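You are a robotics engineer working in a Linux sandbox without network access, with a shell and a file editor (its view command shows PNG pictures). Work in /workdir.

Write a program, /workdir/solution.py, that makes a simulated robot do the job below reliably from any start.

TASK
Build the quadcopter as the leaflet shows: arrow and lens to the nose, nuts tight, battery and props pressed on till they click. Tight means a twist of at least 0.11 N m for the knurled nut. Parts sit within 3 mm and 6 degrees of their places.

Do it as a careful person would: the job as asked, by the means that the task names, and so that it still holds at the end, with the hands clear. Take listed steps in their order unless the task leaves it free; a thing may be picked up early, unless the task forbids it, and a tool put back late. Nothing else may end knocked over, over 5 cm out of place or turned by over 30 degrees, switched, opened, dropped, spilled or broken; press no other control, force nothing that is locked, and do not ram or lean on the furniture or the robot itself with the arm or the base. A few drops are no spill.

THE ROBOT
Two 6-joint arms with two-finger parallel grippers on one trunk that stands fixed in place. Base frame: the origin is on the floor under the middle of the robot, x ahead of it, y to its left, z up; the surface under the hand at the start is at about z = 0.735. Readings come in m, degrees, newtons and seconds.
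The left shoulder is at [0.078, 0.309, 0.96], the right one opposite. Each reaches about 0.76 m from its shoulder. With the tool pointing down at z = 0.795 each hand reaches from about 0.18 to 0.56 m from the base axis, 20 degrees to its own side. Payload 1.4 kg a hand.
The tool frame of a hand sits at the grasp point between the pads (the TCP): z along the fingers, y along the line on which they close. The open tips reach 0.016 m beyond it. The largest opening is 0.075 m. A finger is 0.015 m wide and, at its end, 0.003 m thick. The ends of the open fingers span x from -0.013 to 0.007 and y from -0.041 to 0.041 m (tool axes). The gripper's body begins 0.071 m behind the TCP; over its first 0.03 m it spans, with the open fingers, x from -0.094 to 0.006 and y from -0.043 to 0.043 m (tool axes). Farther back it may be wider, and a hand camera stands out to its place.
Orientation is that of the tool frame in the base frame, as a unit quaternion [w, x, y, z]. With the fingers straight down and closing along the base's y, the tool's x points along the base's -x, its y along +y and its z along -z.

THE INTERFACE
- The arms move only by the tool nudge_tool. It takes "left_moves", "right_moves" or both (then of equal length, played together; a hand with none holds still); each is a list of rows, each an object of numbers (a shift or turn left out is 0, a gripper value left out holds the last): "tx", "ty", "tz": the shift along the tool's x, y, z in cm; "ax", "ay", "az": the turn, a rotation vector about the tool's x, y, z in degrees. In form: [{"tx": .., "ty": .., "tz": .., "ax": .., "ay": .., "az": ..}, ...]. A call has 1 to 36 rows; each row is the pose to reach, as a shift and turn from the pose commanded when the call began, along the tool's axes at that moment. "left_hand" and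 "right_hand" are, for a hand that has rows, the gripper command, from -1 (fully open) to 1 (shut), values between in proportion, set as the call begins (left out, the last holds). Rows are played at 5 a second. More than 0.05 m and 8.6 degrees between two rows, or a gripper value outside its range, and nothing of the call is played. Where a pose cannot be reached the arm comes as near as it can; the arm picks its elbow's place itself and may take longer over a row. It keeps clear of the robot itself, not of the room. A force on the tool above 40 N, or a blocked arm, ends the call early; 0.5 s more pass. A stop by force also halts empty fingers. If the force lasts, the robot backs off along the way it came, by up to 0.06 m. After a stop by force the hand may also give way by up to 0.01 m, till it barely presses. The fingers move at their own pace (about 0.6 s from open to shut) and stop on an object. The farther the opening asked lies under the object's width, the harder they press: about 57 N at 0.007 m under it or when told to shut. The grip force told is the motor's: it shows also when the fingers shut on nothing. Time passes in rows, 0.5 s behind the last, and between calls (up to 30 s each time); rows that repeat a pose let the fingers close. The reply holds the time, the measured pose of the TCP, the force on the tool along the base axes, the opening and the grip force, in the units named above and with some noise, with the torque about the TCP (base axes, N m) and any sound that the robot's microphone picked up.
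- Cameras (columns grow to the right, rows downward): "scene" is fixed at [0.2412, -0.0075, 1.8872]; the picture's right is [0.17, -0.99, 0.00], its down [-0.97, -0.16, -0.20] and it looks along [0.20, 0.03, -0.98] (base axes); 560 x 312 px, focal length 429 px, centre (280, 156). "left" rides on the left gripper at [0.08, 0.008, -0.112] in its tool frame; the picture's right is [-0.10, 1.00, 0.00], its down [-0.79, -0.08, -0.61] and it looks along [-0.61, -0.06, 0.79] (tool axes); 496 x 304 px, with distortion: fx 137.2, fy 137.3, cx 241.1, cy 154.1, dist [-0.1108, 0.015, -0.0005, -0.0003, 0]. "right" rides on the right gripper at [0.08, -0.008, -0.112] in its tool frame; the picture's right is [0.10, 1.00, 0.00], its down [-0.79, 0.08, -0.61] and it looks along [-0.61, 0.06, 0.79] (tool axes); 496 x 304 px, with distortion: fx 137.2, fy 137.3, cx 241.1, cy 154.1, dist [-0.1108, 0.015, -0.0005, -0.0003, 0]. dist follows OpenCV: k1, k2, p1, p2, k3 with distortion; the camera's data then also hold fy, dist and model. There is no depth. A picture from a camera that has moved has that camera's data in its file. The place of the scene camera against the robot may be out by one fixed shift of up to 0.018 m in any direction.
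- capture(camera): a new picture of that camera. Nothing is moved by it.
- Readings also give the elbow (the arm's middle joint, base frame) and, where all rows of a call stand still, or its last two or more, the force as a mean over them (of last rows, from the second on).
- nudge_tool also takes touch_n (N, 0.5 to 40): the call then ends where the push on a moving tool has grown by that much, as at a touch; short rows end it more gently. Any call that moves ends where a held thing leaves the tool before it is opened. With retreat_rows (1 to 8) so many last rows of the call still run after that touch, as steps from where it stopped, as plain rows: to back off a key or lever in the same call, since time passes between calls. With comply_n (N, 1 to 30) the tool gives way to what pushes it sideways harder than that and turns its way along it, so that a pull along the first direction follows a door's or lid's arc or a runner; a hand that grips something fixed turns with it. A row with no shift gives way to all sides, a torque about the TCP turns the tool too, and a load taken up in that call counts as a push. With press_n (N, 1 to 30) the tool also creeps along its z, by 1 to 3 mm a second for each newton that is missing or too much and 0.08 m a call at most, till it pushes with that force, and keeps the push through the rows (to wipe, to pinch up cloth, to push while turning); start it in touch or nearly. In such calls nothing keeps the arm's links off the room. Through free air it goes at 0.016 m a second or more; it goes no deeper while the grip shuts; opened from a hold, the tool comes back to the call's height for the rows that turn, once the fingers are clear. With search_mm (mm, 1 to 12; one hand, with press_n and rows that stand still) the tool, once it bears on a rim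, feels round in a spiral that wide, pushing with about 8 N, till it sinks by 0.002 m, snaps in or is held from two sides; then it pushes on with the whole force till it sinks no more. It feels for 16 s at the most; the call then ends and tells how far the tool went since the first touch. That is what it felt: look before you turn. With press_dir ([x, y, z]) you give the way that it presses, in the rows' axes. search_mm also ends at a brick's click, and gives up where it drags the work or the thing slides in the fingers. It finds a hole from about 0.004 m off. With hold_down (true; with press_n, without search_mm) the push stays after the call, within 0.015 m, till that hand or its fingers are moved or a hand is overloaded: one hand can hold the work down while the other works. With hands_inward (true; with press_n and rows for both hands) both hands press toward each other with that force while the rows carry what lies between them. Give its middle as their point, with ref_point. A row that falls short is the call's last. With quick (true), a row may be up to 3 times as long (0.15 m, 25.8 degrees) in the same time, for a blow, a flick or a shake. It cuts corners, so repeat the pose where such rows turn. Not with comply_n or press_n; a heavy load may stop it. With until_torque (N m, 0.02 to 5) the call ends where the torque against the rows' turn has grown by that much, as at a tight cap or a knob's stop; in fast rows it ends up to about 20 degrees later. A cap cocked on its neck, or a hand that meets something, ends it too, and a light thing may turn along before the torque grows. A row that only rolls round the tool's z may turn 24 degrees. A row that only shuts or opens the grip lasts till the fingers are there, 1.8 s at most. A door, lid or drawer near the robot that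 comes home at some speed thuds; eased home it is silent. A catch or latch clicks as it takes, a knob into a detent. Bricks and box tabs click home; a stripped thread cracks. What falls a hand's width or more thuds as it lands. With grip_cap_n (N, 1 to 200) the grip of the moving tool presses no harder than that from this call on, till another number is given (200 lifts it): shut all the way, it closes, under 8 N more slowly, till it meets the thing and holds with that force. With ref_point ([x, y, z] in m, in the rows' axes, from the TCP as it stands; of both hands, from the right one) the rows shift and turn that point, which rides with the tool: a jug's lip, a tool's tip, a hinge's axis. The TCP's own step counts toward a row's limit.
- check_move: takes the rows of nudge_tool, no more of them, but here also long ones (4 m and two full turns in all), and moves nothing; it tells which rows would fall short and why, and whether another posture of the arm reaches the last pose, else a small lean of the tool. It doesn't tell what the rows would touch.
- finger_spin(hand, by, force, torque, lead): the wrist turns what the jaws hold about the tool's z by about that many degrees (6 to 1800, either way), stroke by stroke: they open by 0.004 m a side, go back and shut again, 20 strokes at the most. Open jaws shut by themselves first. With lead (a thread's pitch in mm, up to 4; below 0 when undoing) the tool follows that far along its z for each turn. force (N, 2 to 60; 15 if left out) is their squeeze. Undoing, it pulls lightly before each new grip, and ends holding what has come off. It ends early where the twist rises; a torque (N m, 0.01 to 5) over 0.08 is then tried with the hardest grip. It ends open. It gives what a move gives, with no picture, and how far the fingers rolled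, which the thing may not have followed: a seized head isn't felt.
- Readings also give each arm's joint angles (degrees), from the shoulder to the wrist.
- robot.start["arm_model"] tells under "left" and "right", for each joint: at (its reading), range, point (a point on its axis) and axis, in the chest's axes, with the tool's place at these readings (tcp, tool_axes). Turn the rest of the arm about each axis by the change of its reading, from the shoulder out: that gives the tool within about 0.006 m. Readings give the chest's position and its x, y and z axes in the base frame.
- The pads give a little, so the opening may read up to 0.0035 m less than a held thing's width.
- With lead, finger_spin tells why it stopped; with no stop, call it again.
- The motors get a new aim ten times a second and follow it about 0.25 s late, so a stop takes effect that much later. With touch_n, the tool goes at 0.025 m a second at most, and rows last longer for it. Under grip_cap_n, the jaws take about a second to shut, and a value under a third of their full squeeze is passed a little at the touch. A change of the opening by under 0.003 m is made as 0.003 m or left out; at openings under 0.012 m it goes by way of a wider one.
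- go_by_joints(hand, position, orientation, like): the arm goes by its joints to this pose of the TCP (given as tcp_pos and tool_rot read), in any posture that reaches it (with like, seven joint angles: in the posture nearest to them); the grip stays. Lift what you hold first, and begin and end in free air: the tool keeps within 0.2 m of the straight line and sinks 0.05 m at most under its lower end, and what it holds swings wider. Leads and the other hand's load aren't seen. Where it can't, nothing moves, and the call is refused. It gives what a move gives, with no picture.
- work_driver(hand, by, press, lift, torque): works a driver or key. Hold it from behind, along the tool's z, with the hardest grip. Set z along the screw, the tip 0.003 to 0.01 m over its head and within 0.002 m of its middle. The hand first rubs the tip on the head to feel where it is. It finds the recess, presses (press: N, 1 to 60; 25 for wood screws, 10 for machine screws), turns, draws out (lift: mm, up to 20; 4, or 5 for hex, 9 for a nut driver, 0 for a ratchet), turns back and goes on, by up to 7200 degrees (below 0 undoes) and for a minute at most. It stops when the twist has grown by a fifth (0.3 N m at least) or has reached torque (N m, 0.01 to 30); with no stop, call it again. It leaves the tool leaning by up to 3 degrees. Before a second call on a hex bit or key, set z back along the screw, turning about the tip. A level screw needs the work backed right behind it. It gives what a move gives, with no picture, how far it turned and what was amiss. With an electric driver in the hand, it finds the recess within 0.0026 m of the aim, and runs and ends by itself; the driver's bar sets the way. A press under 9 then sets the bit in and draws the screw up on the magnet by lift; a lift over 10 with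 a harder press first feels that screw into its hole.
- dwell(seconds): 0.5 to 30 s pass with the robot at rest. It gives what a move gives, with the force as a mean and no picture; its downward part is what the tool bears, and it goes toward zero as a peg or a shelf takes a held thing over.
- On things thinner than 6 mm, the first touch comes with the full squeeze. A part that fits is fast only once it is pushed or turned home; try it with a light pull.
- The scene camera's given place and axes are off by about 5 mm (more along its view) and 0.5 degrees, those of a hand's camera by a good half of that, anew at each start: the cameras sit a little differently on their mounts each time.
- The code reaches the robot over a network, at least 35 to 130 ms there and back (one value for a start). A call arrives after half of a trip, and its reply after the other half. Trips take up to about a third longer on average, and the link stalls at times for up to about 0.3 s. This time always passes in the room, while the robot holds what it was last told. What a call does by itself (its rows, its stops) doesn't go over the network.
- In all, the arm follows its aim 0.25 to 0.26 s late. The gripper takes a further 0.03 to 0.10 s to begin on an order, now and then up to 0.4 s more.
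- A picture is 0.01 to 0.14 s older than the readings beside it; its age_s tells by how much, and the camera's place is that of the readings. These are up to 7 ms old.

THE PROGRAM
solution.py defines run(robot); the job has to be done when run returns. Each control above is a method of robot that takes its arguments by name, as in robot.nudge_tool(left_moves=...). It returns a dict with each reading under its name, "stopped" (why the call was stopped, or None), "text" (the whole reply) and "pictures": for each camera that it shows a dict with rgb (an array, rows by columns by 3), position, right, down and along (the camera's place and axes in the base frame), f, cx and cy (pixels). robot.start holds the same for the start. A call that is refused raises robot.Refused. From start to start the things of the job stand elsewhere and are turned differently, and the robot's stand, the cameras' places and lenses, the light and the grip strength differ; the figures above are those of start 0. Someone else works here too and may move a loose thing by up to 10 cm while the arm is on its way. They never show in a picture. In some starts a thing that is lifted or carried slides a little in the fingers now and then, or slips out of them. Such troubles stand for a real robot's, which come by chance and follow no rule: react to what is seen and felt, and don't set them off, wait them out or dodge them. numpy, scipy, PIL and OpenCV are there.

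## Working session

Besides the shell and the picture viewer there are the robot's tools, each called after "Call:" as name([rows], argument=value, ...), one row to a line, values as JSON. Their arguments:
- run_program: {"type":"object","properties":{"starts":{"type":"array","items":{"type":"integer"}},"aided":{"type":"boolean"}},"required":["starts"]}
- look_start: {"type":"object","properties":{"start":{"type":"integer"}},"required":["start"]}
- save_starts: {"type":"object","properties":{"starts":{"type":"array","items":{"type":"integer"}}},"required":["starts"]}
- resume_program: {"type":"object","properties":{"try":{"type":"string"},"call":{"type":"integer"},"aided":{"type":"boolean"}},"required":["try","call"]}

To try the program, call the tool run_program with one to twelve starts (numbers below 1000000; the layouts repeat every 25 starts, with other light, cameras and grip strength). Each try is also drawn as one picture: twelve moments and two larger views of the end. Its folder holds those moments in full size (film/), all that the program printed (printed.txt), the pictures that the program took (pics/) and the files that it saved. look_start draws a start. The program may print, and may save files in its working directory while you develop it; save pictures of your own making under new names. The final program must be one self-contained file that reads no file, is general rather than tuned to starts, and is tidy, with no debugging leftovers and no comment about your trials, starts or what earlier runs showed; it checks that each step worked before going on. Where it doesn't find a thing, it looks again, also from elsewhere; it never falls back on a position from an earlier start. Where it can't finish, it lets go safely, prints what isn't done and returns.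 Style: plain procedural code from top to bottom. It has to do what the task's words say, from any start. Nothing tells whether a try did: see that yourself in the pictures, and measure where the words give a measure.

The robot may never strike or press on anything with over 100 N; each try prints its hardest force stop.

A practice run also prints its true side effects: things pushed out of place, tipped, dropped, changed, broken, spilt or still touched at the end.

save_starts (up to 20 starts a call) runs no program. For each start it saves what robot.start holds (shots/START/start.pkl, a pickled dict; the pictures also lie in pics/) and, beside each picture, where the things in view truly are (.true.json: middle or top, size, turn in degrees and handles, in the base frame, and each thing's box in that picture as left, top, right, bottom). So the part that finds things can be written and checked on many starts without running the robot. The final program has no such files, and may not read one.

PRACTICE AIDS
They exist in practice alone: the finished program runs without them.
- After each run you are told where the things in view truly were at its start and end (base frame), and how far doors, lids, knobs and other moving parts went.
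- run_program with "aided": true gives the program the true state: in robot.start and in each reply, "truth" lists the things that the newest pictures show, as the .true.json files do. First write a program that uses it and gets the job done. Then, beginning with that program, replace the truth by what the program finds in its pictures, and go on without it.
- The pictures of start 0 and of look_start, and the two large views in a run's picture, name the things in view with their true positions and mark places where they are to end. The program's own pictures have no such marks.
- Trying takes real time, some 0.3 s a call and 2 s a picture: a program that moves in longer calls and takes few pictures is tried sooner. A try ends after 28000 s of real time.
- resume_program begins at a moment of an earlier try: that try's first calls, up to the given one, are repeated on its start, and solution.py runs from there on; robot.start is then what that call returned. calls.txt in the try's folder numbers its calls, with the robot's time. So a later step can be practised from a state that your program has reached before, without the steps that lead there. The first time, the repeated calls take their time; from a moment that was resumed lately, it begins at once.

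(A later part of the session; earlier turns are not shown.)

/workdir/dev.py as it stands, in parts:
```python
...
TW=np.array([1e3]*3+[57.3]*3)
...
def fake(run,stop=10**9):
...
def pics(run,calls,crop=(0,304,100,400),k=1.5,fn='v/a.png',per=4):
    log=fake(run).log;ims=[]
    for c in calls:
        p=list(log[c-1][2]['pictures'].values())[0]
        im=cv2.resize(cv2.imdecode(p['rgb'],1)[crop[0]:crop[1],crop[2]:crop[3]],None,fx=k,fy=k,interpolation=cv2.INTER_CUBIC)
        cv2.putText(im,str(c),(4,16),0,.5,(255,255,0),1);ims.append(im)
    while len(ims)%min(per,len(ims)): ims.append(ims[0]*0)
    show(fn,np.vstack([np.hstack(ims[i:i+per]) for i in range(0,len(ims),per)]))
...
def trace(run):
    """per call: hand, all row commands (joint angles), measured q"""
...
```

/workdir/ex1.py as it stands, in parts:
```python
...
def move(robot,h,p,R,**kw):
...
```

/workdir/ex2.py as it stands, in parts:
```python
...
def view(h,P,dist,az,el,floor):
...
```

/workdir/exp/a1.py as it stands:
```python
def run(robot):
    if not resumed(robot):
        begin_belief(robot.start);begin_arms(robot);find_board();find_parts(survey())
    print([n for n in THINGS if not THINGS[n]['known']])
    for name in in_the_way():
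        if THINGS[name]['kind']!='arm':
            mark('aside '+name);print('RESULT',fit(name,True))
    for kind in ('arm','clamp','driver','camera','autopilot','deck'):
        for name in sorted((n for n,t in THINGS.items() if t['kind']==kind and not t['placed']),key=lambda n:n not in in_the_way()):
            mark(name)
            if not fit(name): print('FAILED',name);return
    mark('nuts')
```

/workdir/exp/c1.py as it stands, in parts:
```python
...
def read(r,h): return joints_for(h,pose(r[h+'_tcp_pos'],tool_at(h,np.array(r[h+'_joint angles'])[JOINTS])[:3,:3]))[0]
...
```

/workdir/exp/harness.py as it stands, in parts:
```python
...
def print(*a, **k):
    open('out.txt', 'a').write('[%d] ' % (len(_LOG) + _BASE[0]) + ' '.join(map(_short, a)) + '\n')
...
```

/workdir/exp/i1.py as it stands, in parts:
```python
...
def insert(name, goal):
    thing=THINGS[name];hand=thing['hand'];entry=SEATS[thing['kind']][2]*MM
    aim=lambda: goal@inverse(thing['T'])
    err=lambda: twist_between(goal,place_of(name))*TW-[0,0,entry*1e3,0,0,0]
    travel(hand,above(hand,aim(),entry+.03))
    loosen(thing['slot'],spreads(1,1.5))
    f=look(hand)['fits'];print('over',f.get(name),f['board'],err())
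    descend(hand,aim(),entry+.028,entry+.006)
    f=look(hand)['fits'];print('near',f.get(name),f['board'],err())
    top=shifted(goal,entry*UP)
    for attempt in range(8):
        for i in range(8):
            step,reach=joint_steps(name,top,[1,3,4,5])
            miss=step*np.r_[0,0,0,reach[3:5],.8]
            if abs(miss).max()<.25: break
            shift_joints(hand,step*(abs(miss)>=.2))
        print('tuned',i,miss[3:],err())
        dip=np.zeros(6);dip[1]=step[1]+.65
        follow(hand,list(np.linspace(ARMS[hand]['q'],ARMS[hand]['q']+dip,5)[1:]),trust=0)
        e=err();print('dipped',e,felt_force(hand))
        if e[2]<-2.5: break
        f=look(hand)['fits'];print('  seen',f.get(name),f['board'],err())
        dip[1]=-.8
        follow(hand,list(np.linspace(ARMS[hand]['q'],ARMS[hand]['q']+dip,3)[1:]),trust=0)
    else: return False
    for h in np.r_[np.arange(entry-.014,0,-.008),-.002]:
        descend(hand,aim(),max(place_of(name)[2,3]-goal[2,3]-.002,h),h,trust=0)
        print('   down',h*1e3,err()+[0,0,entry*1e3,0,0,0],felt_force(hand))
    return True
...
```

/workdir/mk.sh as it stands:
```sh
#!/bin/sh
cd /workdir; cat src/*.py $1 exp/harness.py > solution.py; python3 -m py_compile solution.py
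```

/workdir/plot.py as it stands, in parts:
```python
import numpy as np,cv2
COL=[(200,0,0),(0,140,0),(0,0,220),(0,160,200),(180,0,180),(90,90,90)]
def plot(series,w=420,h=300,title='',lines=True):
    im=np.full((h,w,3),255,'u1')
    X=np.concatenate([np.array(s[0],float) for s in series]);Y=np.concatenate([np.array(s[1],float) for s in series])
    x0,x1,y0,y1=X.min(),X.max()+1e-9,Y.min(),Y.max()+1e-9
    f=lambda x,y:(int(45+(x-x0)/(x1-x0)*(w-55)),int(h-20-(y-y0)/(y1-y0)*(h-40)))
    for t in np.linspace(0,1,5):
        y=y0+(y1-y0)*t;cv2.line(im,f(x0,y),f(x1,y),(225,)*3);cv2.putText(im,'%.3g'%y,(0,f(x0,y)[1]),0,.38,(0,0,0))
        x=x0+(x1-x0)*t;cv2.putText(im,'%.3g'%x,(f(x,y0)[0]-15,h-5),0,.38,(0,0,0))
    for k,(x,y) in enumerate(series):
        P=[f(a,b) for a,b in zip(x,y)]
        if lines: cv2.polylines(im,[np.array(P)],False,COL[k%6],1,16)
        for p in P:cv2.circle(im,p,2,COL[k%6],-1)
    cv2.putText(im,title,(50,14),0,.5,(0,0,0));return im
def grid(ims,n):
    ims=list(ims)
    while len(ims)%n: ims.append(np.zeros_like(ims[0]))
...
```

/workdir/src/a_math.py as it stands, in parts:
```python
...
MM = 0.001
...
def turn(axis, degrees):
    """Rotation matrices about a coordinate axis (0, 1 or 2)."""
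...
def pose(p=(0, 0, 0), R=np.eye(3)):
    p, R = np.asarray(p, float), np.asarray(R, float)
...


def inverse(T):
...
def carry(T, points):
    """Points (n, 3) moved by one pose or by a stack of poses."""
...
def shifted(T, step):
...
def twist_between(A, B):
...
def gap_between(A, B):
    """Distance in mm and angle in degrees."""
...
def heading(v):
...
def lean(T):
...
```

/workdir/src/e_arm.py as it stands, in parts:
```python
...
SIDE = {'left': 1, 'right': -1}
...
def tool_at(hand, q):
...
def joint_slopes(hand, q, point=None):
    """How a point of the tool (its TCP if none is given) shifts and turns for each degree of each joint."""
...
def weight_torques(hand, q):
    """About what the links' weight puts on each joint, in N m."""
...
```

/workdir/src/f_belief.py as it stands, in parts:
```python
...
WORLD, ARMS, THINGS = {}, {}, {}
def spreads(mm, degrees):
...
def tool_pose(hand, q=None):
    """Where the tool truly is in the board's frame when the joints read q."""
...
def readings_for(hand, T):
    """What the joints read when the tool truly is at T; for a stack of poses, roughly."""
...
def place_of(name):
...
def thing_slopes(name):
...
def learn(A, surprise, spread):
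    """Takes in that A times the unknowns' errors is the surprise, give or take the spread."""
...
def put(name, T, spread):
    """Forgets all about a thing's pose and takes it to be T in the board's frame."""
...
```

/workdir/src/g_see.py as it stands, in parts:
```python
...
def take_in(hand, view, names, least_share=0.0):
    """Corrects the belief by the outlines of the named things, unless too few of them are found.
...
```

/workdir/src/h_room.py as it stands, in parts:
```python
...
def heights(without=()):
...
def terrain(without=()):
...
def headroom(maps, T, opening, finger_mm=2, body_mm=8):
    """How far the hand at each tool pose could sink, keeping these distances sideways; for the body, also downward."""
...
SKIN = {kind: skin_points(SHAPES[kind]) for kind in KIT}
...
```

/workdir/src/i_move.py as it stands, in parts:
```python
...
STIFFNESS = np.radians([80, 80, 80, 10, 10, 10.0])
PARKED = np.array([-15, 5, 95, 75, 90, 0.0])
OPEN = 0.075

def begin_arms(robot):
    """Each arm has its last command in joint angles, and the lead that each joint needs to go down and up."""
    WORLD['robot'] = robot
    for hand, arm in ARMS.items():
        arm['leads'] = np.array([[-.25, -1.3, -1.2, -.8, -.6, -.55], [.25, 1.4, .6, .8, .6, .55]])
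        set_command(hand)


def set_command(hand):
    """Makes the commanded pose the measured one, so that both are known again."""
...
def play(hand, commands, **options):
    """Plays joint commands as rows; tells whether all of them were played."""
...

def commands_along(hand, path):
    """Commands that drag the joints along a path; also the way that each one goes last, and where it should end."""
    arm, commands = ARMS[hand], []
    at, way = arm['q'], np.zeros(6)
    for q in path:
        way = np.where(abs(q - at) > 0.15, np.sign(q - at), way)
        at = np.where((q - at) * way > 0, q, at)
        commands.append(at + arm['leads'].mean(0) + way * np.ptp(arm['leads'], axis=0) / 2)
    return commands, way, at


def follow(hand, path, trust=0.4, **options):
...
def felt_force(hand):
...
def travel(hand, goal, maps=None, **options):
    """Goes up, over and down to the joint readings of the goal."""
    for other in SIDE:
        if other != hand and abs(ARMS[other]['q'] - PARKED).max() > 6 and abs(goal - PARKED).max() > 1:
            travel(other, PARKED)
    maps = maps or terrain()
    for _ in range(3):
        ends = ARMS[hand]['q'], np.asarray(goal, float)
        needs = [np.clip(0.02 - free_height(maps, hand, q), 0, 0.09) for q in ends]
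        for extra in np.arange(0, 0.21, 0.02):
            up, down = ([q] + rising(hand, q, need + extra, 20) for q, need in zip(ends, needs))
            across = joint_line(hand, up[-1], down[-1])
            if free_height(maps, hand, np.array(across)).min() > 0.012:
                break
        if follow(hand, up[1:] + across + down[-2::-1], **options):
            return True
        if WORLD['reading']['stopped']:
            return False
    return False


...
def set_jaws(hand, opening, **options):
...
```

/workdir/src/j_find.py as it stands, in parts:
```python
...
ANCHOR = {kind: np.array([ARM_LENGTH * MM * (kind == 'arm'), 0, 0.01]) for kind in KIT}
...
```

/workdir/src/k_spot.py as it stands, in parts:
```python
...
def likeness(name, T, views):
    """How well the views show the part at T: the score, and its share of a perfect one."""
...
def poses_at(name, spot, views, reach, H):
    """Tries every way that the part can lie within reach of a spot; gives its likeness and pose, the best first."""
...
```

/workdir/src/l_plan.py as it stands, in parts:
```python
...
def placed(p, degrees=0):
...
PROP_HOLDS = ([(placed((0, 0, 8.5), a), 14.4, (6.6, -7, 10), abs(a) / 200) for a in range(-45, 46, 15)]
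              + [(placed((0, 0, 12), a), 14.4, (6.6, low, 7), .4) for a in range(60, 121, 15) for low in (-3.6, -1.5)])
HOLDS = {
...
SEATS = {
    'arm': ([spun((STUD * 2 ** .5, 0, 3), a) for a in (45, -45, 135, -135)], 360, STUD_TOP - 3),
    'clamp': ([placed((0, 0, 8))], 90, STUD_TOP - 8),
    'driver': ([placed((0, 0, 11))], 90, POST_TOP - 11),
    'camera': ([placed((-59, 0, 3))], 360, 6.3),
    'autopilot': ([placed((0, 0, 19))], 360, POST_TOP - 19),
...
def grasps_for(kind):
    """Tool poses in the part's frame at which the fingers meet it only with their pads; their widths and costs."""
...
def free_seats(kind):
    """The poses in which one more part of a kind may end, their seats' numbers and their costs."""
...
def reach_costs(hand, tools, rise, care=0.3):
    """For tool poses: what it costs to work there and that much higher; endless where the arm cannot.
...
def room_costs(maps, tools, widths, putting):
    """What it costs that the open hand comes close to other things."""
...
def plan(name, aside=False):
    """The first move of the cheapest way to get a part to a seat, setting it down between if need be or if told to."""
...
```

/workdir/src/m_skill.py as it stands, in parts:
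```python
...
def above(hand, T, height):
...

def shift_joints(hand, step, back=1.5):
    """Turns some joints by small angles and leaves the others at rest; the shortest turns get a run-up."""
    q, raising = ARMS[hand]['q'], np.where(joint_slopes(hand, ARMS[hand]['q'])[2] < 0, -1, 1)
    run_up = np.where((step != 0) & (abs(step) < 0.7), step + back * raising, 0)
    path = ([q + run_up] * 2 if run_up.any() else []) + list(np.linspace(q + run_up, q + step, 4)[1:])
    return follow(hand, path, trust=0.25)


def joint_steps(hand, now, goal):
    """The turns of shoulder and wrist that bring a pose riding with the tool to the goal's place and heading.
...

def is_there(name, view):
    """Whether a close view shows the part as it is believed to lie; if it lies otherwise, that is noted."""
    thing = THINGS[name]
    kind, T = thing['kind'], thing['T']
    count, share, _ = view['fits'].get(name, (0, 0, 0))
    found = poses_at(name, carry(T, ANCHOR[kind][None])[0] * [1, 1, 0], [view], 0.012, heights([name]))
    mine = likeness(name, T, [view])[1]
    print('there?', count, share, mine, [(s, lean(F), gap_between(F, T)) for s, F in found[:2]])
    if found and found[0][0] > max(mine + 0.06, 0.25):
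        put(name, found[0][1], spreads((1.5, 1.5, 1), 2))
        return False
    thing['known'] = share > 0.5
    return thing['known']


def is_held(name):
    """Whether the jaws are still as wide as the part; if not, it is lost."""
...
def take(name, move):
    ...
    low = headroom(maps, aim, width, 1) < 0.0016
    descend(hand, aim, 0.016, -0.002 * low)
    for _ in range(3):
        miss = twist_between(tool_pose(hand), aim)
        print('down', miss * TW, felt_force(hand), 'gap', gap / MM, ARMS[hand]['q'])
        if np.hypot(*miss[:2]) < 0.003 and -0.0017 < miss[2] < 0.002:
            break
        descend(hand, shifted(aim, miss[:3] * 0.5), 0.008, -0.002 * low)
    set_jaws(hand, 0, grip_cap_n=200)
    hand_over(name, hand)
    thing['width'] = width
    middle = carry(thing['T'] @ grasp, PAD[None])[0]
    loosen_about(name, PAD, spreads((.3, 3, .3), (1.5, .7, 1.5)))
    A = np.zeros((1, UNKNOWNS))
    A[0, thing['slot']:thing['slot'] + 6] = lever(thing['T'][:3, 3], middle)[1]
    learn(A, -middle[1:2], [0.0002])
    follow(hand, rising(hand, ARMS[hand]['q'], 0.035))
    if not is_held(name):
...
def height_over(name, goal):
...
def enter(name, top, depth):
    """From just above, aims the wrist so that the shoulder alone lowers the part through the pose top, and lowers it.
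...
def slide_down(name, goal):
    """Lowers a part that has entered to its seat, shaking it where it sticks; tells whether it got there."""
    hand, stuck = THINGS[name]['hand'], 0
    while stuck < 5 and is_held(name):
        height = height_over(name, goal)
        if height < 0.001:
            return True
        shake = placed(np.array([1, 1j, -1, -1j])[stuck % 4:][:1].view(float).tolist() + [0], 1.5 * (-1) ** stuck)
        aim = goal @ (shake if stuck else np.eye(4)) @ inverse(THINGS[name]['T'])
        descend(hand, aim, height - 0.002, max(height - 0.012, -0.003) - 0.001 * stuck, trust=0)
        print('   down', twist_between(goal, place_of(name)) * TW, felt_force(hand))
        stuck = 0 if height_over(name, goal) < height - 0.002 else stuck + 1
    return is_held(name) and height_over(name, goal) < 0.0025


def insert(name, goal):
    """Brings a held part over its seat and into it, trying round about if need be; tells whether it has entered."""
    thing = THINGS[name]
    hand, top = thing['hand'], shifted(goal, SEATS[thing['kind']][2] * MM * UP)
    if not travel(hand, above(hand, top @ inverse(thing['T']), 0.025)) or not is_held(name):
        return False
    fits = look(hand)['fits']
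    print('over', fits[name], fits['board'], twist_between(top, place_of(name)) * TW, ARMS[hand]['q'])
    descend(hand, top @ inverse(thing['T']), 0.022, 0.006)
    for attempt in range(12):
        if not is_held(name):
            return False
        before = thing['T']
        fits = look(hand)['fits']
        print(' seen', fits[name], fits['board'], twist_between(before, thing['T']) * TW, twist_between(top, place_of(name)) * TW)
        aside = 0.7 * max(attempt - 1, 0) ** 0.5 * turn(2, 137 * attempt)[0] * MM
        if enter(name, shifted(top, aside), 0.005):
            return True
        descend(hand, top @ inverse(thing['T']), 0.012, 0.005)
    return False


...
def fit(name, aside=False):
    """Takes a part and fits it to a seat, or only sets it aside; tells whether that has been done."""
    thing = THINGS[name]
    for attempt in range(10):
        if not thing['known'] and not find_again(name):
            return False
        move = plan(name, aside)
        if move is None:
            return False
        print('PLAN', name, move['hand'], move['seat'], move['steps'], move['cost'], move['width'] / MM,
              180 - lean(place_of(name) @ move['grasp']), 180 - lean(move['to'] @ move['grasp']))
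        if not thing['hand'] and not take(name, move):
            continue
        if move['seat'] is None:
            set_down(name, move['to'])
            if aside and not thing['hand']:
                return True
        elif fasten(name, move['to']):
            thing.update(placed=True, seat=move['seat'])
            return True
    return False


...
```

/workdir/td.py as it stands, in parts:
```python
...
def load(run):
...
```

```bash
cd /workdir; cat >> dev.py <<'E'
def ck(run,n):
    _,n,W,A,T=pickle.load(open(glob.glob(f'/workdir/runs/{run}/ck{n}.pkl')[0],'rb'));WORLD.clear();WORLD.update(W,views=[]);ARMS.update(A);THINGS.update(T)
def why(n):
    kind=THINGS[n]['kind'];G,w,c=grasps_for(kind);maps=terrain([n]);T=place_of(n)
    print(n,T[:3,3]*1e3,round(heading(T[:3,0])),round(lean(T)),len(G))
    for hand in SIDE:
        r=reach_costs(hand,T@G,.02);ok=np.isfinite(r);pick=ok.copy();pick[ok]=np.isfinite(room_costs(maps,T@G[ok],w[ok],False)) if ok.any() else []
        print(hand,'pick',ok.sum(),pick.sum(),end=' seats ')
        for S in free_seats(kind)[0][::max(1,len(free_seats(kind)[0])//8)]:
            r=reach_costs(hand,S@G,(SEATS[kind][2]+8)*MM);ok=np.isfinite(r)
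            print(ok.sum(),np.isfinite(room_costs(maps,S@G[ok],w[ok],True)).sum() if ok.any() else 0,end=' | ')
        print()
E
cat > t2.py <<'E'
exec(open("dev.py").read())
ck('017_start22',39);why('green prop 1');why('green prop 2')
T=THINGS['green prop 1']['T'];print(T[:3,:3],carry(T,SKIN['green prop'])[:,2].min())
p=plan('green prop 1');print(p and (p['cost'],p['steps']))
E
python3 t2.py; tail -12 runs/017_start6/out.txt | cut -c1-150; sed -n 1,24p runs/017_start28/out.txt | cut -c1-150
```

```text
green prop 1 [ -25.84 -108.29    7.34] 144 90 854
left pick 65 0 seats 154 142 | 130 108 | 154 142 | 130 108 | 237 231 | 363 328 | 237 231 | 363 328 | 
right pick 7 0 seats 6 1 | 18 8 | 6 1 | 18 8 | 398 374 | 260 257 | 398 374 | 260 257 | 
green prop 2 [-127.68 -273.3     7.36] 92 91 854
left pick 2 0 seats 154 142 | 130 108 | 154 142 | 130 108 | 237 231 | 363 328 | 237 231 | 363 328 | 
right pick 58 10 seats 6 1 | 18 8 | 6 1 | 18 8 | 398 374 | 260 257 | 398 374 | 260 257 | 
[[-0.81  0.03  0.59]
 [ 0.58 -0.02  0.81]
 [ 0.03  1.   -0.  ]] -0.0004474497663008682
None
[819]   tuned 4 (0.03 0.19 0.09) (3.5 1.8 14.6 -0.28 -0.83 0.14)
[820]   dipped (1.3 0.50 5.5 -0.71 0.08 0.04) (0.09 0.60 0.80)
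[822]  seen (37 0.94 0.14) (980 0.84 2.0) (-0.04 0.01 -0.00 -0.00 0.02 0.02) (0.28 1.5 8.3 0.10 -0.14 -0.13)
[826]   tuned 4 (0.01 0.04 0.04) (2.4 1.2 9.6 0.29 -0.96 -0.04)
[827]   dipped (1.2 0.99 5.6 0.07 -0.51 -0.04) (-0.60 -0.30 -0.21)
[829]  seen (38 0.91 0.47) (979 0.81 1.9) (-0.05 -0.01 -0.03 0.00 0.06 0.02) (0.21 1.2 5.7 -0.11 0.11 -0.24)
[831]   tuned 2 (0.39 0.19 0.16) (1.1 0.05 4.2 -1.3 -0.51 0.09)
[832]   dipped (1.2 -0.10 3.7 -1.4 -0.47 0.15) (-0.60 -0.60 -0.21)
[833] PLAN arm 3 right None 2 3.2 16.0 52 52
[838] there? 108 0.74 0.72 ((0.71 0.32 (3.3 0.59)))
[838] FAILED arm 3
[838] real 1801 s cpu 67 s
[39] ()
[40] MARK aside driver t=94 real=81
[40] PLAN driver left None 2 3.0 44 3.2 5.0
[42] there? 129 0.97 0.63 ((0.63 4.0 (0.31 0.61)) (0.56 176 (7.8 179)))
[45] down (0.39 -1.1 1.3 0.18 -0.07 -0.18) (-1.3 0.01 0.09) gap 16.0 (10.8 49 84 43 92 61)
[48] lifted (148 0.89 0.66) (-0.01 -0.04 -0.28 0.09 0.29 -0.19) 43 (1.5 0.15)
[53] there? 129 0.89 0.49 ((0.49 0.42 (0.14 90)))
[53] RESULT True
[54] MARK aside green prop 1 t=126 real=121
[54] PLAN green prop 1 right None 2 3.4 14.4 46 45
[57] there? 111 0.88 0.72 ((0.72 91 (0.14 0.93)) (0.68 90 (10.2 180)))
[60] down (-4.0 -3.3 -2.2 -0.82 0.62 -0.11) (0.41 -0.00 -0.60) gap 16.0 (36 38 121 -24 78 -9.5)
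[61] down (-0.31 0.15 0.46 -0.54 0.47 0.03) (-0.20 -0.50 -0.30) gap 16.0 (36 38 122 -25 78 -9.5)
[63] green prop 1 is not between the fingers
[68] PLAN green prop 1 right None 2 3.4 14.4 46 45
[71] there? 111 0.87 0.56 ((0.56 90 (0.23 0.79)) (0.53 90 (9.8 180)))
[74] down (-0.17 -1.6 0.15 -0.21 -0.09 0.10) (-0.30 -0.30 -0.40) gap 16.0 (47 53 86 10.9 122 42)
[77] lifted (99 0.88 0.83) (0.41 -0.16 0.26 0.43 0.34 0.40) 13.4 (0.24 0.60)
[83] there? 68 0.97 0.52 ((0.52 0.29 (0.34 180)) (0.52 0.29 (0.34 0.61)))
[83] RESULT True
[84] MARK arm 1 t=206 real=191
[84] PLAN arm 1 left None 2 4.5 28 26 40
[87] there? 122 0.33 0.02 ((0.44 0.50 (26 27)))
[87] PLAN arm 1 left 2 1 2.1 16.0 35 35
```

```bash
cd /workdir; cat > t2.py <<'E'
exec(open("dev.py").read())
ck('017_start22',39);n='green prop 1';T=THINGS[n]['T'];G,w,c=grasps_for('green prop');maps=terrain([n])
for hand in SIDE:
    r=reach_costs(hand,T@G,.02);ok=np.nonzero(np.isfinite(r))[0]
    for i in ok[::max(1,len(ok)//12)]:
        X=T@G[i];print(hand,'slant %.0f'%(180-lean(X)),'closing',X[:3,1],'ahead',X[:3,2],'in part',G[i][:3,2],'room %.1f'%(headroom(maps,X,w[i]+.005,1)*1e3))
X=T@G;lev=abs(X[:,2,1])<.3;print(lev.sum())
for i in np.nonzero(lev&(180-lean(X)<50))[0][::3]: print('slant %.0f'%(180-lean(X[i])),X[i][:3,1],X[i][:3,2],'room %.1f'%(headroom(maps,X[i],w[i]+.005,1)*1e3),[readings_for(h,X[i]).round() for h in SIDE])
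E
python3 t2.py
```

```text
left slant 48 closing [ 0.72 -0.52  0.47] ahead [-0.08 -0.73 -0.67] in part [-0.38 -0.66 -0.64] room -26.0
left slant 48 closing [-0.72  0.52 -0.47] ahead [-0.08 -0.73 -0.67] in part [-0.38 -0.66 -0.64] room -68.7
left slant 32 closing [-0.72  0.52 -0.47] ahead [ 0.22 -0.48 -0.85] in part [-0.48 -0.84 -0.26] room -14.8
left slant 48 closing [ 0.72 -0.52  0.47] ahead [-0.08 -0.73 -0.67] in part [-0.38 -0.66 -0.64] room -26.0
left slant 32 closing [ 0.72 -0.52  0.47] ahead [ 0.22 -0.48 -0.85] in part [-0.48 -0.84 -0.26] room -4.6
left slant 44 closing [-0.72  0.52 -0.47] ahead [-0.02 -0.69 -0.72] in part [-0.41 -0.71 -0.57] room -59.3
left slant 30 closing [-0.72  0.52 -0.47] ahead [ 0.27 -0.41 -0.87] in part [-0.49 -0.85 -0.17] room -14.1
left slant 37 closing [ 0.79 -0.57  0.23] ahead [-0.19 -0.58 -0.8 ] in part [-0.21 -0.79 -0.57] room -6.7
left slant 28 closing [-0.79  0.57 -0.23] ahead [-0.08 -0.46 -0.88] in part [-0.23 -0.88 -0.42] room -23.8
left slant 51 closing [ 0.79 -0.57  0.23] ahead [-0.33 -0.71 -0.62] in part [-0.17 -0.62 -0.77] room -38.0
left slant 28 closing [ 0.79 -0.57  0.23] ahead [-0.08 -0.46 -0.88] in part [-0.23 -0.88 -0.42] room -2.1
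left slant 37 closing [-0.79  0.57 -0.23] ahead [-0.19 -0.58 -0.8 ] in part [-0.21 -0.79 -0.57] room -44.1
left slant 17 closing [-0.79  0.57 -0.23] ahead [ 0.08 -0.27 -0.96] in part [-0.25 -0.95 -0.17] room -2.1
right slant 29 closing [-0.72  0.52 -0.47] ahead [ 0.33 -0.35 -0.88] in part [-0.5  -0.86 -0.09] room -11.3
right slant 29 closing [-0.72  0.52 -0.47] ahead [ 0.33 -0.35 -0.88] in part [-0.5  -0.86 -0.09] room -11.3
right slant 28 closing [-0.72  0.52 -0.47] ahead [ 0.38 -0.28 -0.88] in part [-0.5  -0.87 -0.  ] room -4.6
right slant 29 closing [-0.72  0.52 -0.47] ahead [ 0.43 -0.21 -0.88] in part [-0.5  -0.86  0.09] room -4.6
right slant 13 closing [-0.79  0.57 -0.23] ahead [ 0.18 -0.13 -0.97] in part [-0.26 -0.97 -0.  ] room -2.1
right slant 14 closing [-0.79  0.57 -0.23] ahead [ 0.23 -0.06 -0.97] in part [-0.26 -0.96  0.09] room -2.0
right slant 16 closing [-0.79  0.57 -0.23] ahead [ 0.28  0.01 -0.96] in part [-0.25 -0.95  0.17] room -2.0
372
slant 42 [ 0.79 -0.57  0.23] [-0.24 -0.62 -0.74] room -14.7 [array([  29.,   59.,   70.,   46.,   48., -103.]), array([ 42.,  89.,  14., 115., 107., 179.])]
slant 42 [-0.79  0.57 -0.23] [-0.24 -0.62 -0.74] room -57.5 [array([21., 75., 51., 56., 48., 67.]), array([ 42.,  94.,  14., 110., 107.,  -1.])]
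slant 28 [-0.79  0.57 -0.23] [-0.08 -0.46 -0.88] room -23.8 [array([25., 64., 65., 45., 63., 74.]), array([ 42.,  90.,  14.,  98., 106.,  -6.])]
slant 17 [-0.79  0.57 -0.23] [ 0.08 -0.27 -0.96] room -2.1 [array([29., 58., 73., 40., 78., 80.]), array([ 42.,  87.,  14.,  86., 104., -10.])]
slant 42 [ 0.79 -0.57  0.23] [-0.24 -0.62 -0.74] room -14.7 [array([  28.,   59.,   69.,   47.,   48., -103.]), array([ 42.,  89.,  14., 115., 107., 179.])]
slant 28 [ 0.79 -0.57  0.23] [-0.08 -0.46 -0.88] room -2.1 [array([ 34.,  55.,  75.,  40.,  64., -96.]), array([ 41.,  86.,  14., 102., 106., 173.])]
slant 47 [-0.79  0.57 -0.23] [-0.28 -0.67 -0.69] room -67.9 [array([20., 81., 42., 63., 43., 64.]), array([ 42.,  95.,  14., 114., 107.,   0.])]
slant 33 [-0.79  0.57 -0.23] [-0.13 -0.52 -0.84] room -33.9 [array([23., 68., 61., 48., 58., 72.]), array([ 42.,  91.,  14., 102., 106.,  -4.])]
slant 20 [-0.79  0.57 -0.23] [ 0.03 -0.34 -0.94] room -2.2 [array([27., 59., 71., 41., 73., 78.]), array([ 42.,  88.,  14.,  90., 105.,  -9.])]
slant 13 [-0.79  0.57 -0.23] [ 0.18 -0.13 -0.97] room -2.1 [array([33., 55., 75., 39., 89., 83.]), array([ 41.,  69.,  47.,  60., 102., -13.])]
slant 45 [ 0.81 -0.58 -0.03] [-0.43 -0.56 -0.71] room -34.6 [array([  28.,   87.,   14.,   91.,   45., -105.]), array([ 38.,  89.,  14., 120.,  99., 167.])]
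slant 30 [ 0.81 -0.58 -0.03] [-0.32 -0.39 -0.86] room 0.3 [array([ 32.,  77.,  30.,  79.,  60., -98.]), array([ 37.,  86.,  14., 108.,  96., 164.])]
slant 35 [-0.81  0.58  0.03] [-0.36 -0.45 -0.82] room -42.9 [array([23., 92., 14., 88., 56., 71.]), array([ 39.,  92.,  14., 108.,  96., -13.])]
slant 20 [-0.81  0.58  0.03] [-0.23 -0.26 -0.94] room 0.1 [array([27., 86., 17., 84., 70., 77.]), array([ 38.,  88.,  14.,  97.,  93., -16.])]
slant 45 [ 0.81 -0.58 -0.03] [-0.43 -0.56 -0.71] room -30.8 [array([  27.,   87.,   14.,   92.,   45., -105.]), array([ 38.,  89.,  14., 120.,  99., 167.])]
slant 30 [ 0.81 -0.58 -0.03] [-0.32 -0.39 -0.86] room 0.3 [array([ 32.,  78.,  29.,  80.,  60., -98.]), array([ 37.,  86.,  14., 108.,  96., 164.])]
slant 45 [-0.81  0.58  0.03] [-0.43 -0.56 -0.71] room -64.2 [array([21., 94., 14., 91., 47., 66.]), array([ 40.,  95.,  14., 115.,  98., -12.])]
slant 30 [-0.81  0.58  0.03] [-0.32 -0.39 -0.86] room -32.3 [array([24., 90., 14., 87., 61., 73.]), array([ 39.,  91.,  14., 104.,  95., -14.])]
slant 15 [-0.81  0.58  0.03] [-0.18 -0.19 -0.96] room 0.2 [array([28., 81., 26., 80., 75., 78.]), array([ 38.,  87.,  14.,  93.,  91., -16.])]
slant 2 [-0.81  0.58  0.03] [-0.03  0.02 -1.  ] room 0.3 [array([33., 75., 34., 75., 90., 84.]), array([ 37.,  77.,  29.,  73.,  87., -18.])]
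slant 38 [ 0.78 -0.56 -0.29] [-0.53 -0.33 -0.78] room -17.7 [array([ 31.,  87.,  14., 101.,  56., -99.]), array([ 33.,  88.,  14., 115.,  88., 153.])]
slant 43 [-0.78  0.56  0.29] [-0.56 -0.39 -0.73] room -58.6 [array([ 23.,  94.,  14., 102.,  55.,  71.]), array([ 37.,  94.,  14., 114.,  88., -24.])]
slant 30 [-0.78  0.56  0.29] [-0.46 -0.19 -0.87] room -15.3 [array([ 26.,  90.,  14., 100.,  68.,  76.]), array([ 35.,  90.,  14., 104.,  83., -24.])]
slant 20 [-0.78  0.56  0.29] [-0.33  0.03 -0.94] room -2.8 [array([30., 88., 14., 99., 81., 81.]), array([ 33.,  87.,  14.,  93.,  77., -24.])]
slant 38 [ 0.78 -0.56 -0.29] [-0.53 -0.33 -0.78] room -17.2 [array([ 31.,  87.,  14., 102.,  56., -99.]), array([ 33.,  88.,  14., 115.,  88., 153.])]
slant 26 [ 0.78 -0.56 -0.29] [-0.42 -0.12 -0.9 ] room -2.8 [array([ 36.,  86.,  14., 100.,  70., -94.]), array([ 31.,  86.,  14., 104.,  83., 152.])]
slant 38 [-0.78  0.56  0.29] [-0.53 -0.33 -0.78] room -48.4 [array([ 23.,  93.,  14., 101.,  59.,  72.]), array([ 37.,  93.,  14., 111.,  86., -24.])]
slant 26 [-0.78  0.56  0.29] [-0.42 -0.12 -0.9 ] room -3.9 [array([27., 89., 14., 99., 72., 78.]), array([ 35.,  89.,  14., 101.,  81., -24.])]
slant 18 [-0.78  0.56  0.29] [-0.29  0.1  -0.95] room -2.8 [array([32., 87., 14., 99., 86., 82.]), array([ 33.,  87.,  14.,  90.,  75., -24.])]
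```

```bash
cd /workdir; cat > t2.py <<'E'
exec(open("dev.py").read())
pics('017_start28',[59,65,73,77,83,87],crop=(70,210,170,320),k=3.2,per=3)
t=trace('017_start28')
for i in (60,61,62,63,74,75,76): print(i,t[i][3]['right_opening'],t[i][3]['stopped'],tool_at('right',t[i][2])[:3,3])
E
python3 t2.py; sed -n 24,32p runs/017_start28/out.txt | cut -c1-150
```

```text
[87] PLAN arm 1 left 2 1 2.1 16.0 35 35
[89] there? 139 0.73 0.51 ((0.51 0.29 (0.39 0.07)))
[92] down (3.5 0.38 0.36 0.32 -0.69 -0.34) (-1.0 -1.2 1.3) gap 16.0 (-27 69 51 30 73 -38)
[93] down (-2.4 -2.8 -2.6 -0.29 0.45 -0.35) (-2.9 -0.77 0.56) gap 16.0 (-27 70 50 29 73 -38)
[94] down (1.9 -0.27 0.88 -0.01 -0.09 -0.33) (-2.6 -2.4 2.8) gap 16.0 (-27 69 52 29 73 -38)
[97] lifted (115 0.70 1.2) (0.46 0.15 0.80 -0.47 -0.11 0.22) 14.9 (1.7 0.51)
[99] over (107 0.70 0.24) (461 0.88 3.1) (-6.3 0.19 17.0 0.73 1.1 -0.40) (16.2 32 101 16.6 75 -33)
[101]  seen (111 0.65 0.30) (474 0.85 2.4) (0.10 -0.02 -0.12 0.06 0.04 0.01) (-2.6 -0.29 2.7 0.35 0.37 -0.38)
[105]   tuned 4 (0.38 0.06 0.21) (0.58 -0.22 3.0 0.83 -0.28 -0.26)Traceback (most recent call last):
  File "/workdir/t2.py", line 2, in <module>
    pics('017_start28',[59,65,73,77,83,87],crop=(70,210,170,320),k=3.2,per=3)
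    ~~~~^^^^^^^^^^^^^^^^^^^^^^^^^^^^^^^^^^^^^^^^^^^^^^^^^^^^^^^^^^^^^^^^^^^^^
  File "<string>", line 52, in pics
IndexError: list index out of range
```

View /workdir/v/a.png

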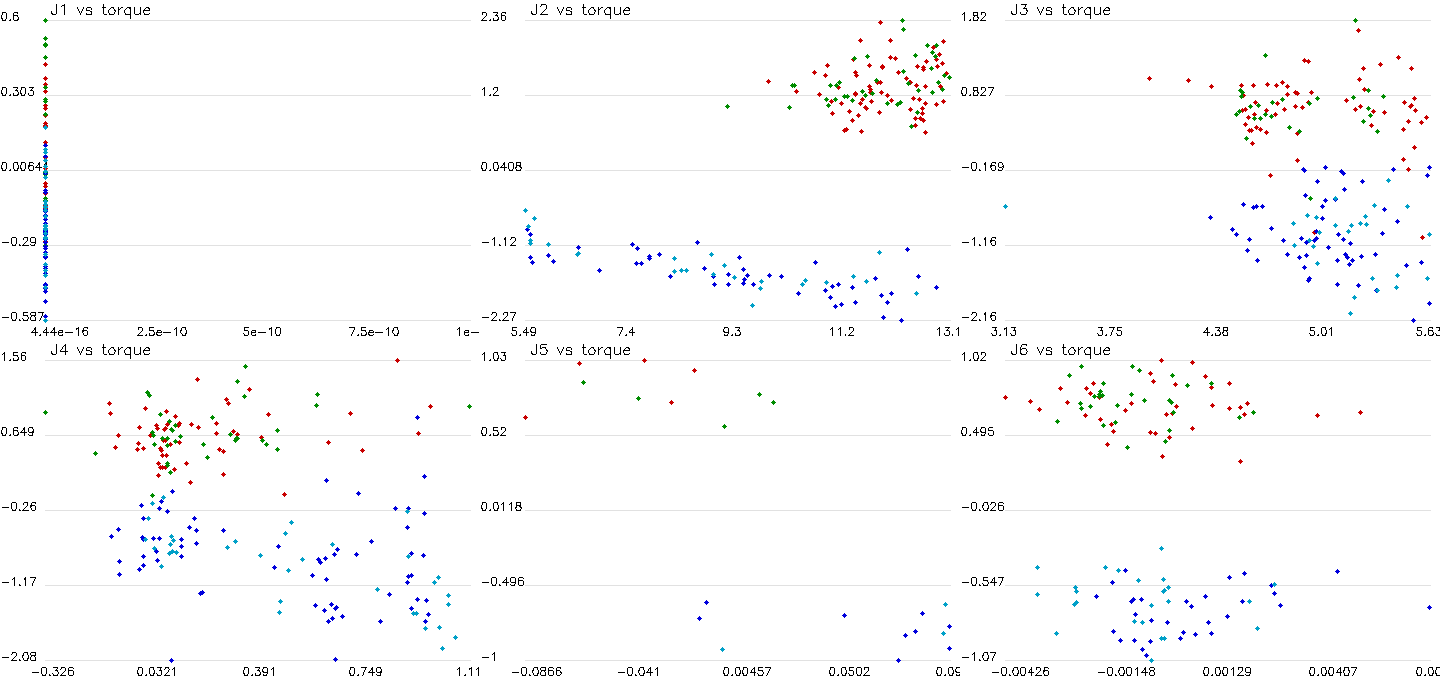

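```bash
cd /workdir; python3 - <<'E'
s=open('dev.py').read()
s=s.replace("""    log=fake(run).log;ims=[]
    for c in calls:
        p=list(log[c-1][2]['pictures'].values())[0]""","""    log=fake(run).log;ims=[];base=base_of(run)
    for c in calls:
        while log[c-1-base][0]!='capture': c+=1
        p=list(log[c-1-base][2]['pictures'].values())[0]""")
s+='''
def base_of(run):
    f=glob.glob(f'/workdir/runs/{run}/from.txt');return int(open(f[0]).read().split('ck')[-1][:-4]) if f else 0
'''
open('dev.py','w').write(s)
E
cat > t2.py <<'E'
exec(open("dev.py").read())
pics('017_start28',[59,65,73,77,83,87],crop=(70,210,170,320),k=3.,per=3)
t=trace('017_start28')
for i in (60,61,62,63,74,75,76): print(i,t[i][3]['right_opening'],t[i][3]['stopped'],tool_at('right',t[i][2])[:3,3])
E
python3 t2.py
```

```text
60 0.03 None [ 0.42 -0.01  0.76]
61 0.03 None [ 0.42 -0.01  0.76]
62 0.0 None [ 0.42 -0.01  0.76]
63 0.0 None [ 0.42 -0.01  0.8 ]
74 0.03 None [0.46 0.05 0.76]
75 0.0134 None [0.46 0.05 0.76]
76 0.0134 None [0.46 0.05 0.79]
```

View /workdir/v/a.png

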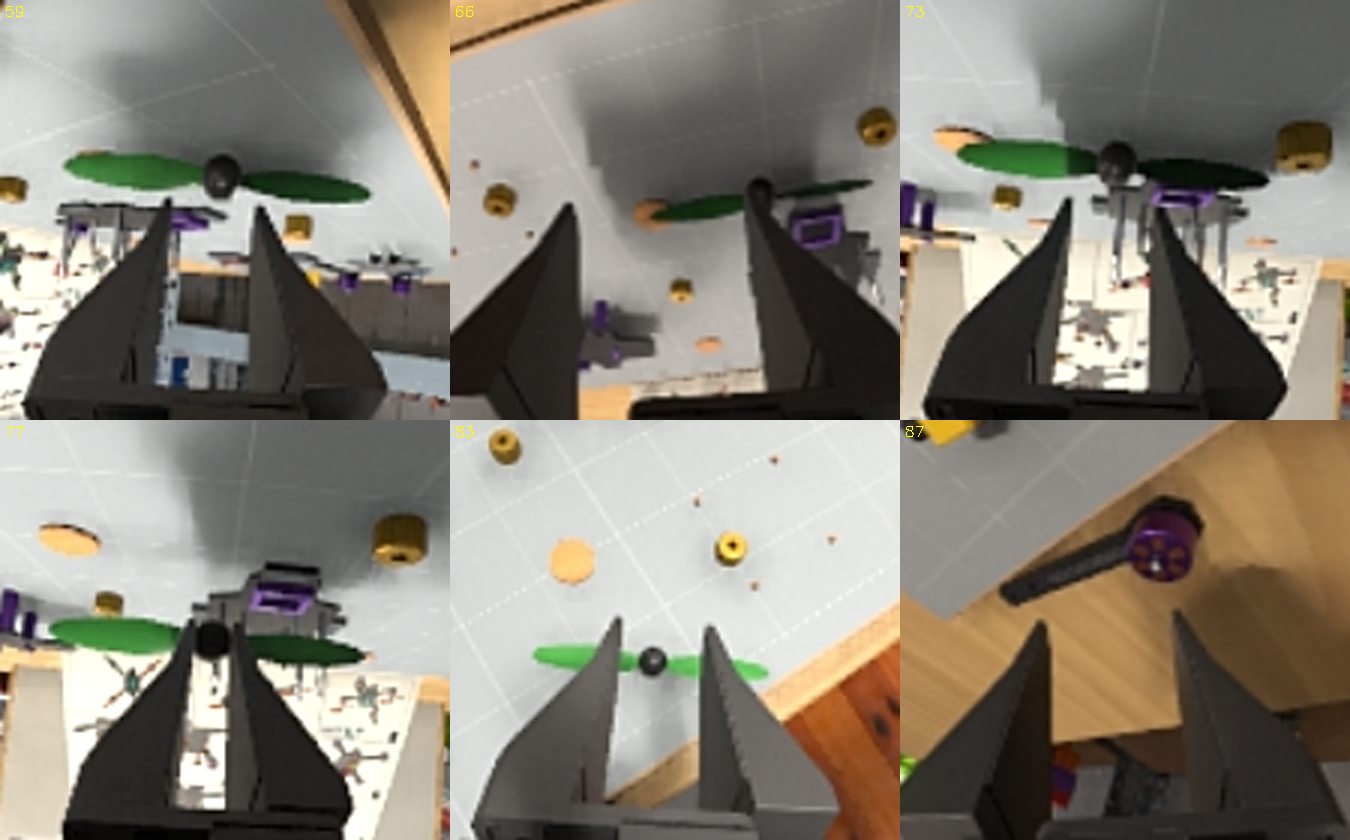

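```bash
cd /workdir; cat > ed.py <<'E'
def sub(f,a,b):
    f='/workdir/src/'+f if '/' not in f else f
    s=open(f).read(); assert s.count(a)==1,(f,a,s.count(a)); open(f,'w').write(s.replace(a,b))
def func(f,name,new):
    """replace a whole top-level function"""
    import re
    f='/workdir/src/'+f if '/' not in f else f
    s=open(f).read();m=re.search(r'^def %s\(.*?(?=^\S|\Z)'%name,s.replace('\n)','\n )'),re.S|re.M)
    i=s.index('def %s('%name);j=i+1
    m=re.search(r'\n\n\n(?=\S)',s[i:]);j=i+m.start()+1 if m else len(s)
    open(f,'w').write(s[:i]+new.strip('\n')+'\n'+s[j:] if new.strip() else s[:i]+s[j+2:])
E
python3 - <<'E'
from ed import *
func('i_move.py','begin_arms','''
def begin_arms(robot):
    """Each arm has its last command in joint angles, and what has been learnt about its friction."""
    WORLD['robot'] = robot
    for hand, arm in ARMS.items():
        arm['friction'] = np.array([.25, .13, .8, .6, .72, .7])
        set_command(hand)
''')
func('i_move.py','commands_along','''
def commands_along(hand, path):
    """Commands that drag the joints along a path; also the way that each one goes last, and where it should end."""
    at, way, commands = ARMS[hand]['q'], np.zeros(6), []
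    band = ARMS[hand]['friction'] + LOAD_FRICTION * abs(weight_torques(hand, path[-1]))
    for q in path:
        way = np.where(abs(q - at) > 0.15, np.sign(q - at), way)
        at = np.where((q - at) * way > 0, q, at)
        commands.append(at + SLACK + way * band)
    return commands, way, at
''')
func('i_move.py','follow','''
def follow(hand, path, free=False, **options):
    """Moves along joint angles and ends with slack joints; a move through free air teaches about the friction."""
    arm, before = ARMS[hand], ARMS[hand]['q']
    commands, way, end = commands_along(hand, path)
    if not play(hand, commands + commands[-1:] * 2 + [end + SLACK] * 2, **options):
        return False
    miss = end - arm['q']
    if free and abs(miss).max() > 3.5:
        print('the arm is not where it was sent')
        set_command(hand)
        return False
    if free and arm['q'][2] > 55:
        moved = np.ptp(np.r_[[before], path], axis=0) > 2
        arm['friction'] = arm['friction'] + 0.1 * moved * way * miss.clip(-0.6, 0.6)
    return True
''')
sub('i_move.py','''PARKED =''','''# A joint moves only when its command leads by some degrees: more under load, and not the same to both sides.
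LOAD_FRICTION, SLACK = np.array([0, .12, 0, .5, 0, 0]), np.array([0, -.29, -.16, -.03, 0, 0])
PARKED =''')
sub('i_move.py','''down[-2::-1], **options)''','''down[-2::-1], True, **options)''')
sub('l_plan.py','''              + [(placed((0, 0, 12), a), 14.4, (6.6, low, 7), .4) for a in range(60, 121, 15) for low in (-3.6, -1.5)])''','''              + [(placed((0, 0, 11), a), 14.4, (6.6, low, 8), cost) for a in range(60, 121, 15)
                 for low, cost in ((-3.4, .4), (-2, 1.5))]
              + [(pose((0, 0, 10 * MM), turn(0, 90)), 20, (30, -6.6, 6.6), 1)])''')
func('m_skill.py','descend','''
def descend(hand, T, start, end):
    """Goes over to the upright line through the tool pose T and down it, between two heights above T."""
    heights_passed = np.linspace(start, end, 2 + int(abs(start - end) / 0.006))
    first = 3 if tool_pose(hand)[2, 3] - T[2, 3] < start - 0.002 else 1
    return follow(hand, [above(hand, T, h) for h in np.r_[[start] * first, heights_passed[1:]]])
''')
func('m_skill.py','shift_joints','''
def turn_wrist(hand, step):
    """Turns some joints by small angles, each with a run-up from its higher side, and leaves the others at rest."""
    q, raising = ARMS[hand]['q'], np.where(joint_slopes(hand, ARMS[hand]['q'])[2] < 0, -1, 1)
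    run_up = np.where(step != 0, step + 1.5 * raising, 0)
    return follow(hand, [q + run_up] * 2 + list(np.linspace(q + run_up, q + step, 4)[1:]))


def turn_shoulder(hand, rise, firmness=0.0):
    """Raises or lowers the hand by the shoulder alone, with that many degrees to spare against friction."""
    q = ARMS[hand]['q']
    step = np.eye(6)[1] * (rise / joint_slopes(hand, q)[2, 1] - np.sign(rise) * firmness)
    return follow(hand, list(np.linspace(q, q + step, 3 + int(abs(step[1]) / 0.3))[1:]))
''')
func('m_skill.py','enter','''
def aim_at(name, top):
    """From just above, sets the wrist so that the shoulder alone will lower a held part through the pose top."""
    hand, lag = THINGS[name]['hand'], np.zeros(6)
    for i in range(8):
        step, worth = joint_steps(hand, place_of(name), top)
        if height_over(name, top) < 0.0025:
            turn_shoulder(hand, 0.005 - height_over(name, top), 0.15 * i)
        elif worth.max() < 0.4 + 0.05 * i:
            break
        else:
            wanted, moving = ARMS[hand]['q'] + step, worth > 0.3
            turn_wrist(hand, (step + lag) * moving)
            lag += 0.4 * (wanted - ARMS[hand]['q']) * moving
    print('  tuned', i, worth[3:], twist_between(top, place_of(name)) * TW)
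''')
sub('m_skill.py','''        if enter(name, shifted(top, aside), 0.005):
            return True
        descend(hand, top @ inverse(thing['T']), 0.012, 0.005)
''','''        aim_at(name, shifted(top, aside))
        for firmness in (0.3, 0.8):
            turn_shoulder(hand, -height_over(name, top) - 0.005, firmness)
            print('  dipped', twist_between(top, place_of(name)) * TW, felt_force(hand))
            if height_over(name, top) < -0.003:
                return True
        turn_shoulder(hand, 0.005 - height_over(name, top), 0.1)
''')
sub('m_skill.py',''' - 0.001 * stuck, trust=0)''',''' - 0.001 * stuck)''')
sub('m_skill.py','''        if height < 0.001:
            return True''','''        if height < (0.0018 if stuck else 0.001):
            return True''')
func('m_skill.py','is_there','''
def is_there(name, view):
    """Whether a close view shows the part as it is believed to lie; if it clearly lies otherwise, that is noted."""
    thing = THINGS[name]
    kind, T = thing['kind'], thing['T']
    count, share, _ = view['fits'].get(name, (0, 0, 0))
    found = poses_at(name, carry(T, ANCHOR[kind][None])[0] * [1, 1, 0], [view], 0.012, heights([name]))
    mine = likeness(name, T, [view])[1]
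    print('there?', count, share, mine, [(s, lean(F), gap_between(F, T)) for s, F in found[:1]])
    if found and found[0][0] > max(mine + 0.06, 0.25):
        put(name, found[0][1], spreads((1.5, 1.5, 1), 2))
        thing['known'] = take_in(view['hand'], view, [name], 0.6)[1] > 0.6
        return False
    thing['known'] = share > 0.5
    return thing['known']
''')
sub('m_skill.py','''    set_jaws(hand, 0, grip_cap_n=200)
''','''    set_jaws(hand, 0, grip_cap_n=10)
    play(hand, [ARMS[hand]['command']] * 2, grip_cap_n=200, **{hand + '_hand': 1})
''')
sub('m_skill.py','''            thing.update(placed=True, seat=move['seat'])
''','''            thing.update(placed=True, seat=move['seat'])
            learn(thing_slopes(name), twist_between(thing['T'], move['to']), spreads((.7, .7, .3), (.5, .5, 2)))
''')
sub('m_skill.py','for attempt in range(10):','for attempt in range(6):')
sub('m_skill.py','for attempt in range(12):','for attempt in range(8):')
E
./mk.sh exp/a1.py; cat > t2.py <<'E'
exec(open("dev.py").read())
ck('017_start22',39);t0=time.time()
p=plan('green prop 1',True);print(p and (p['cost'],p['steps'],p['width'],p['hand']),time.time()-t0)
E
python3 t2.py; rm runs/017*/ck*
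```

```text
(np.float32(4.2987204), 2, np.float64(0.02), 'right') 5.6335930824279785
```

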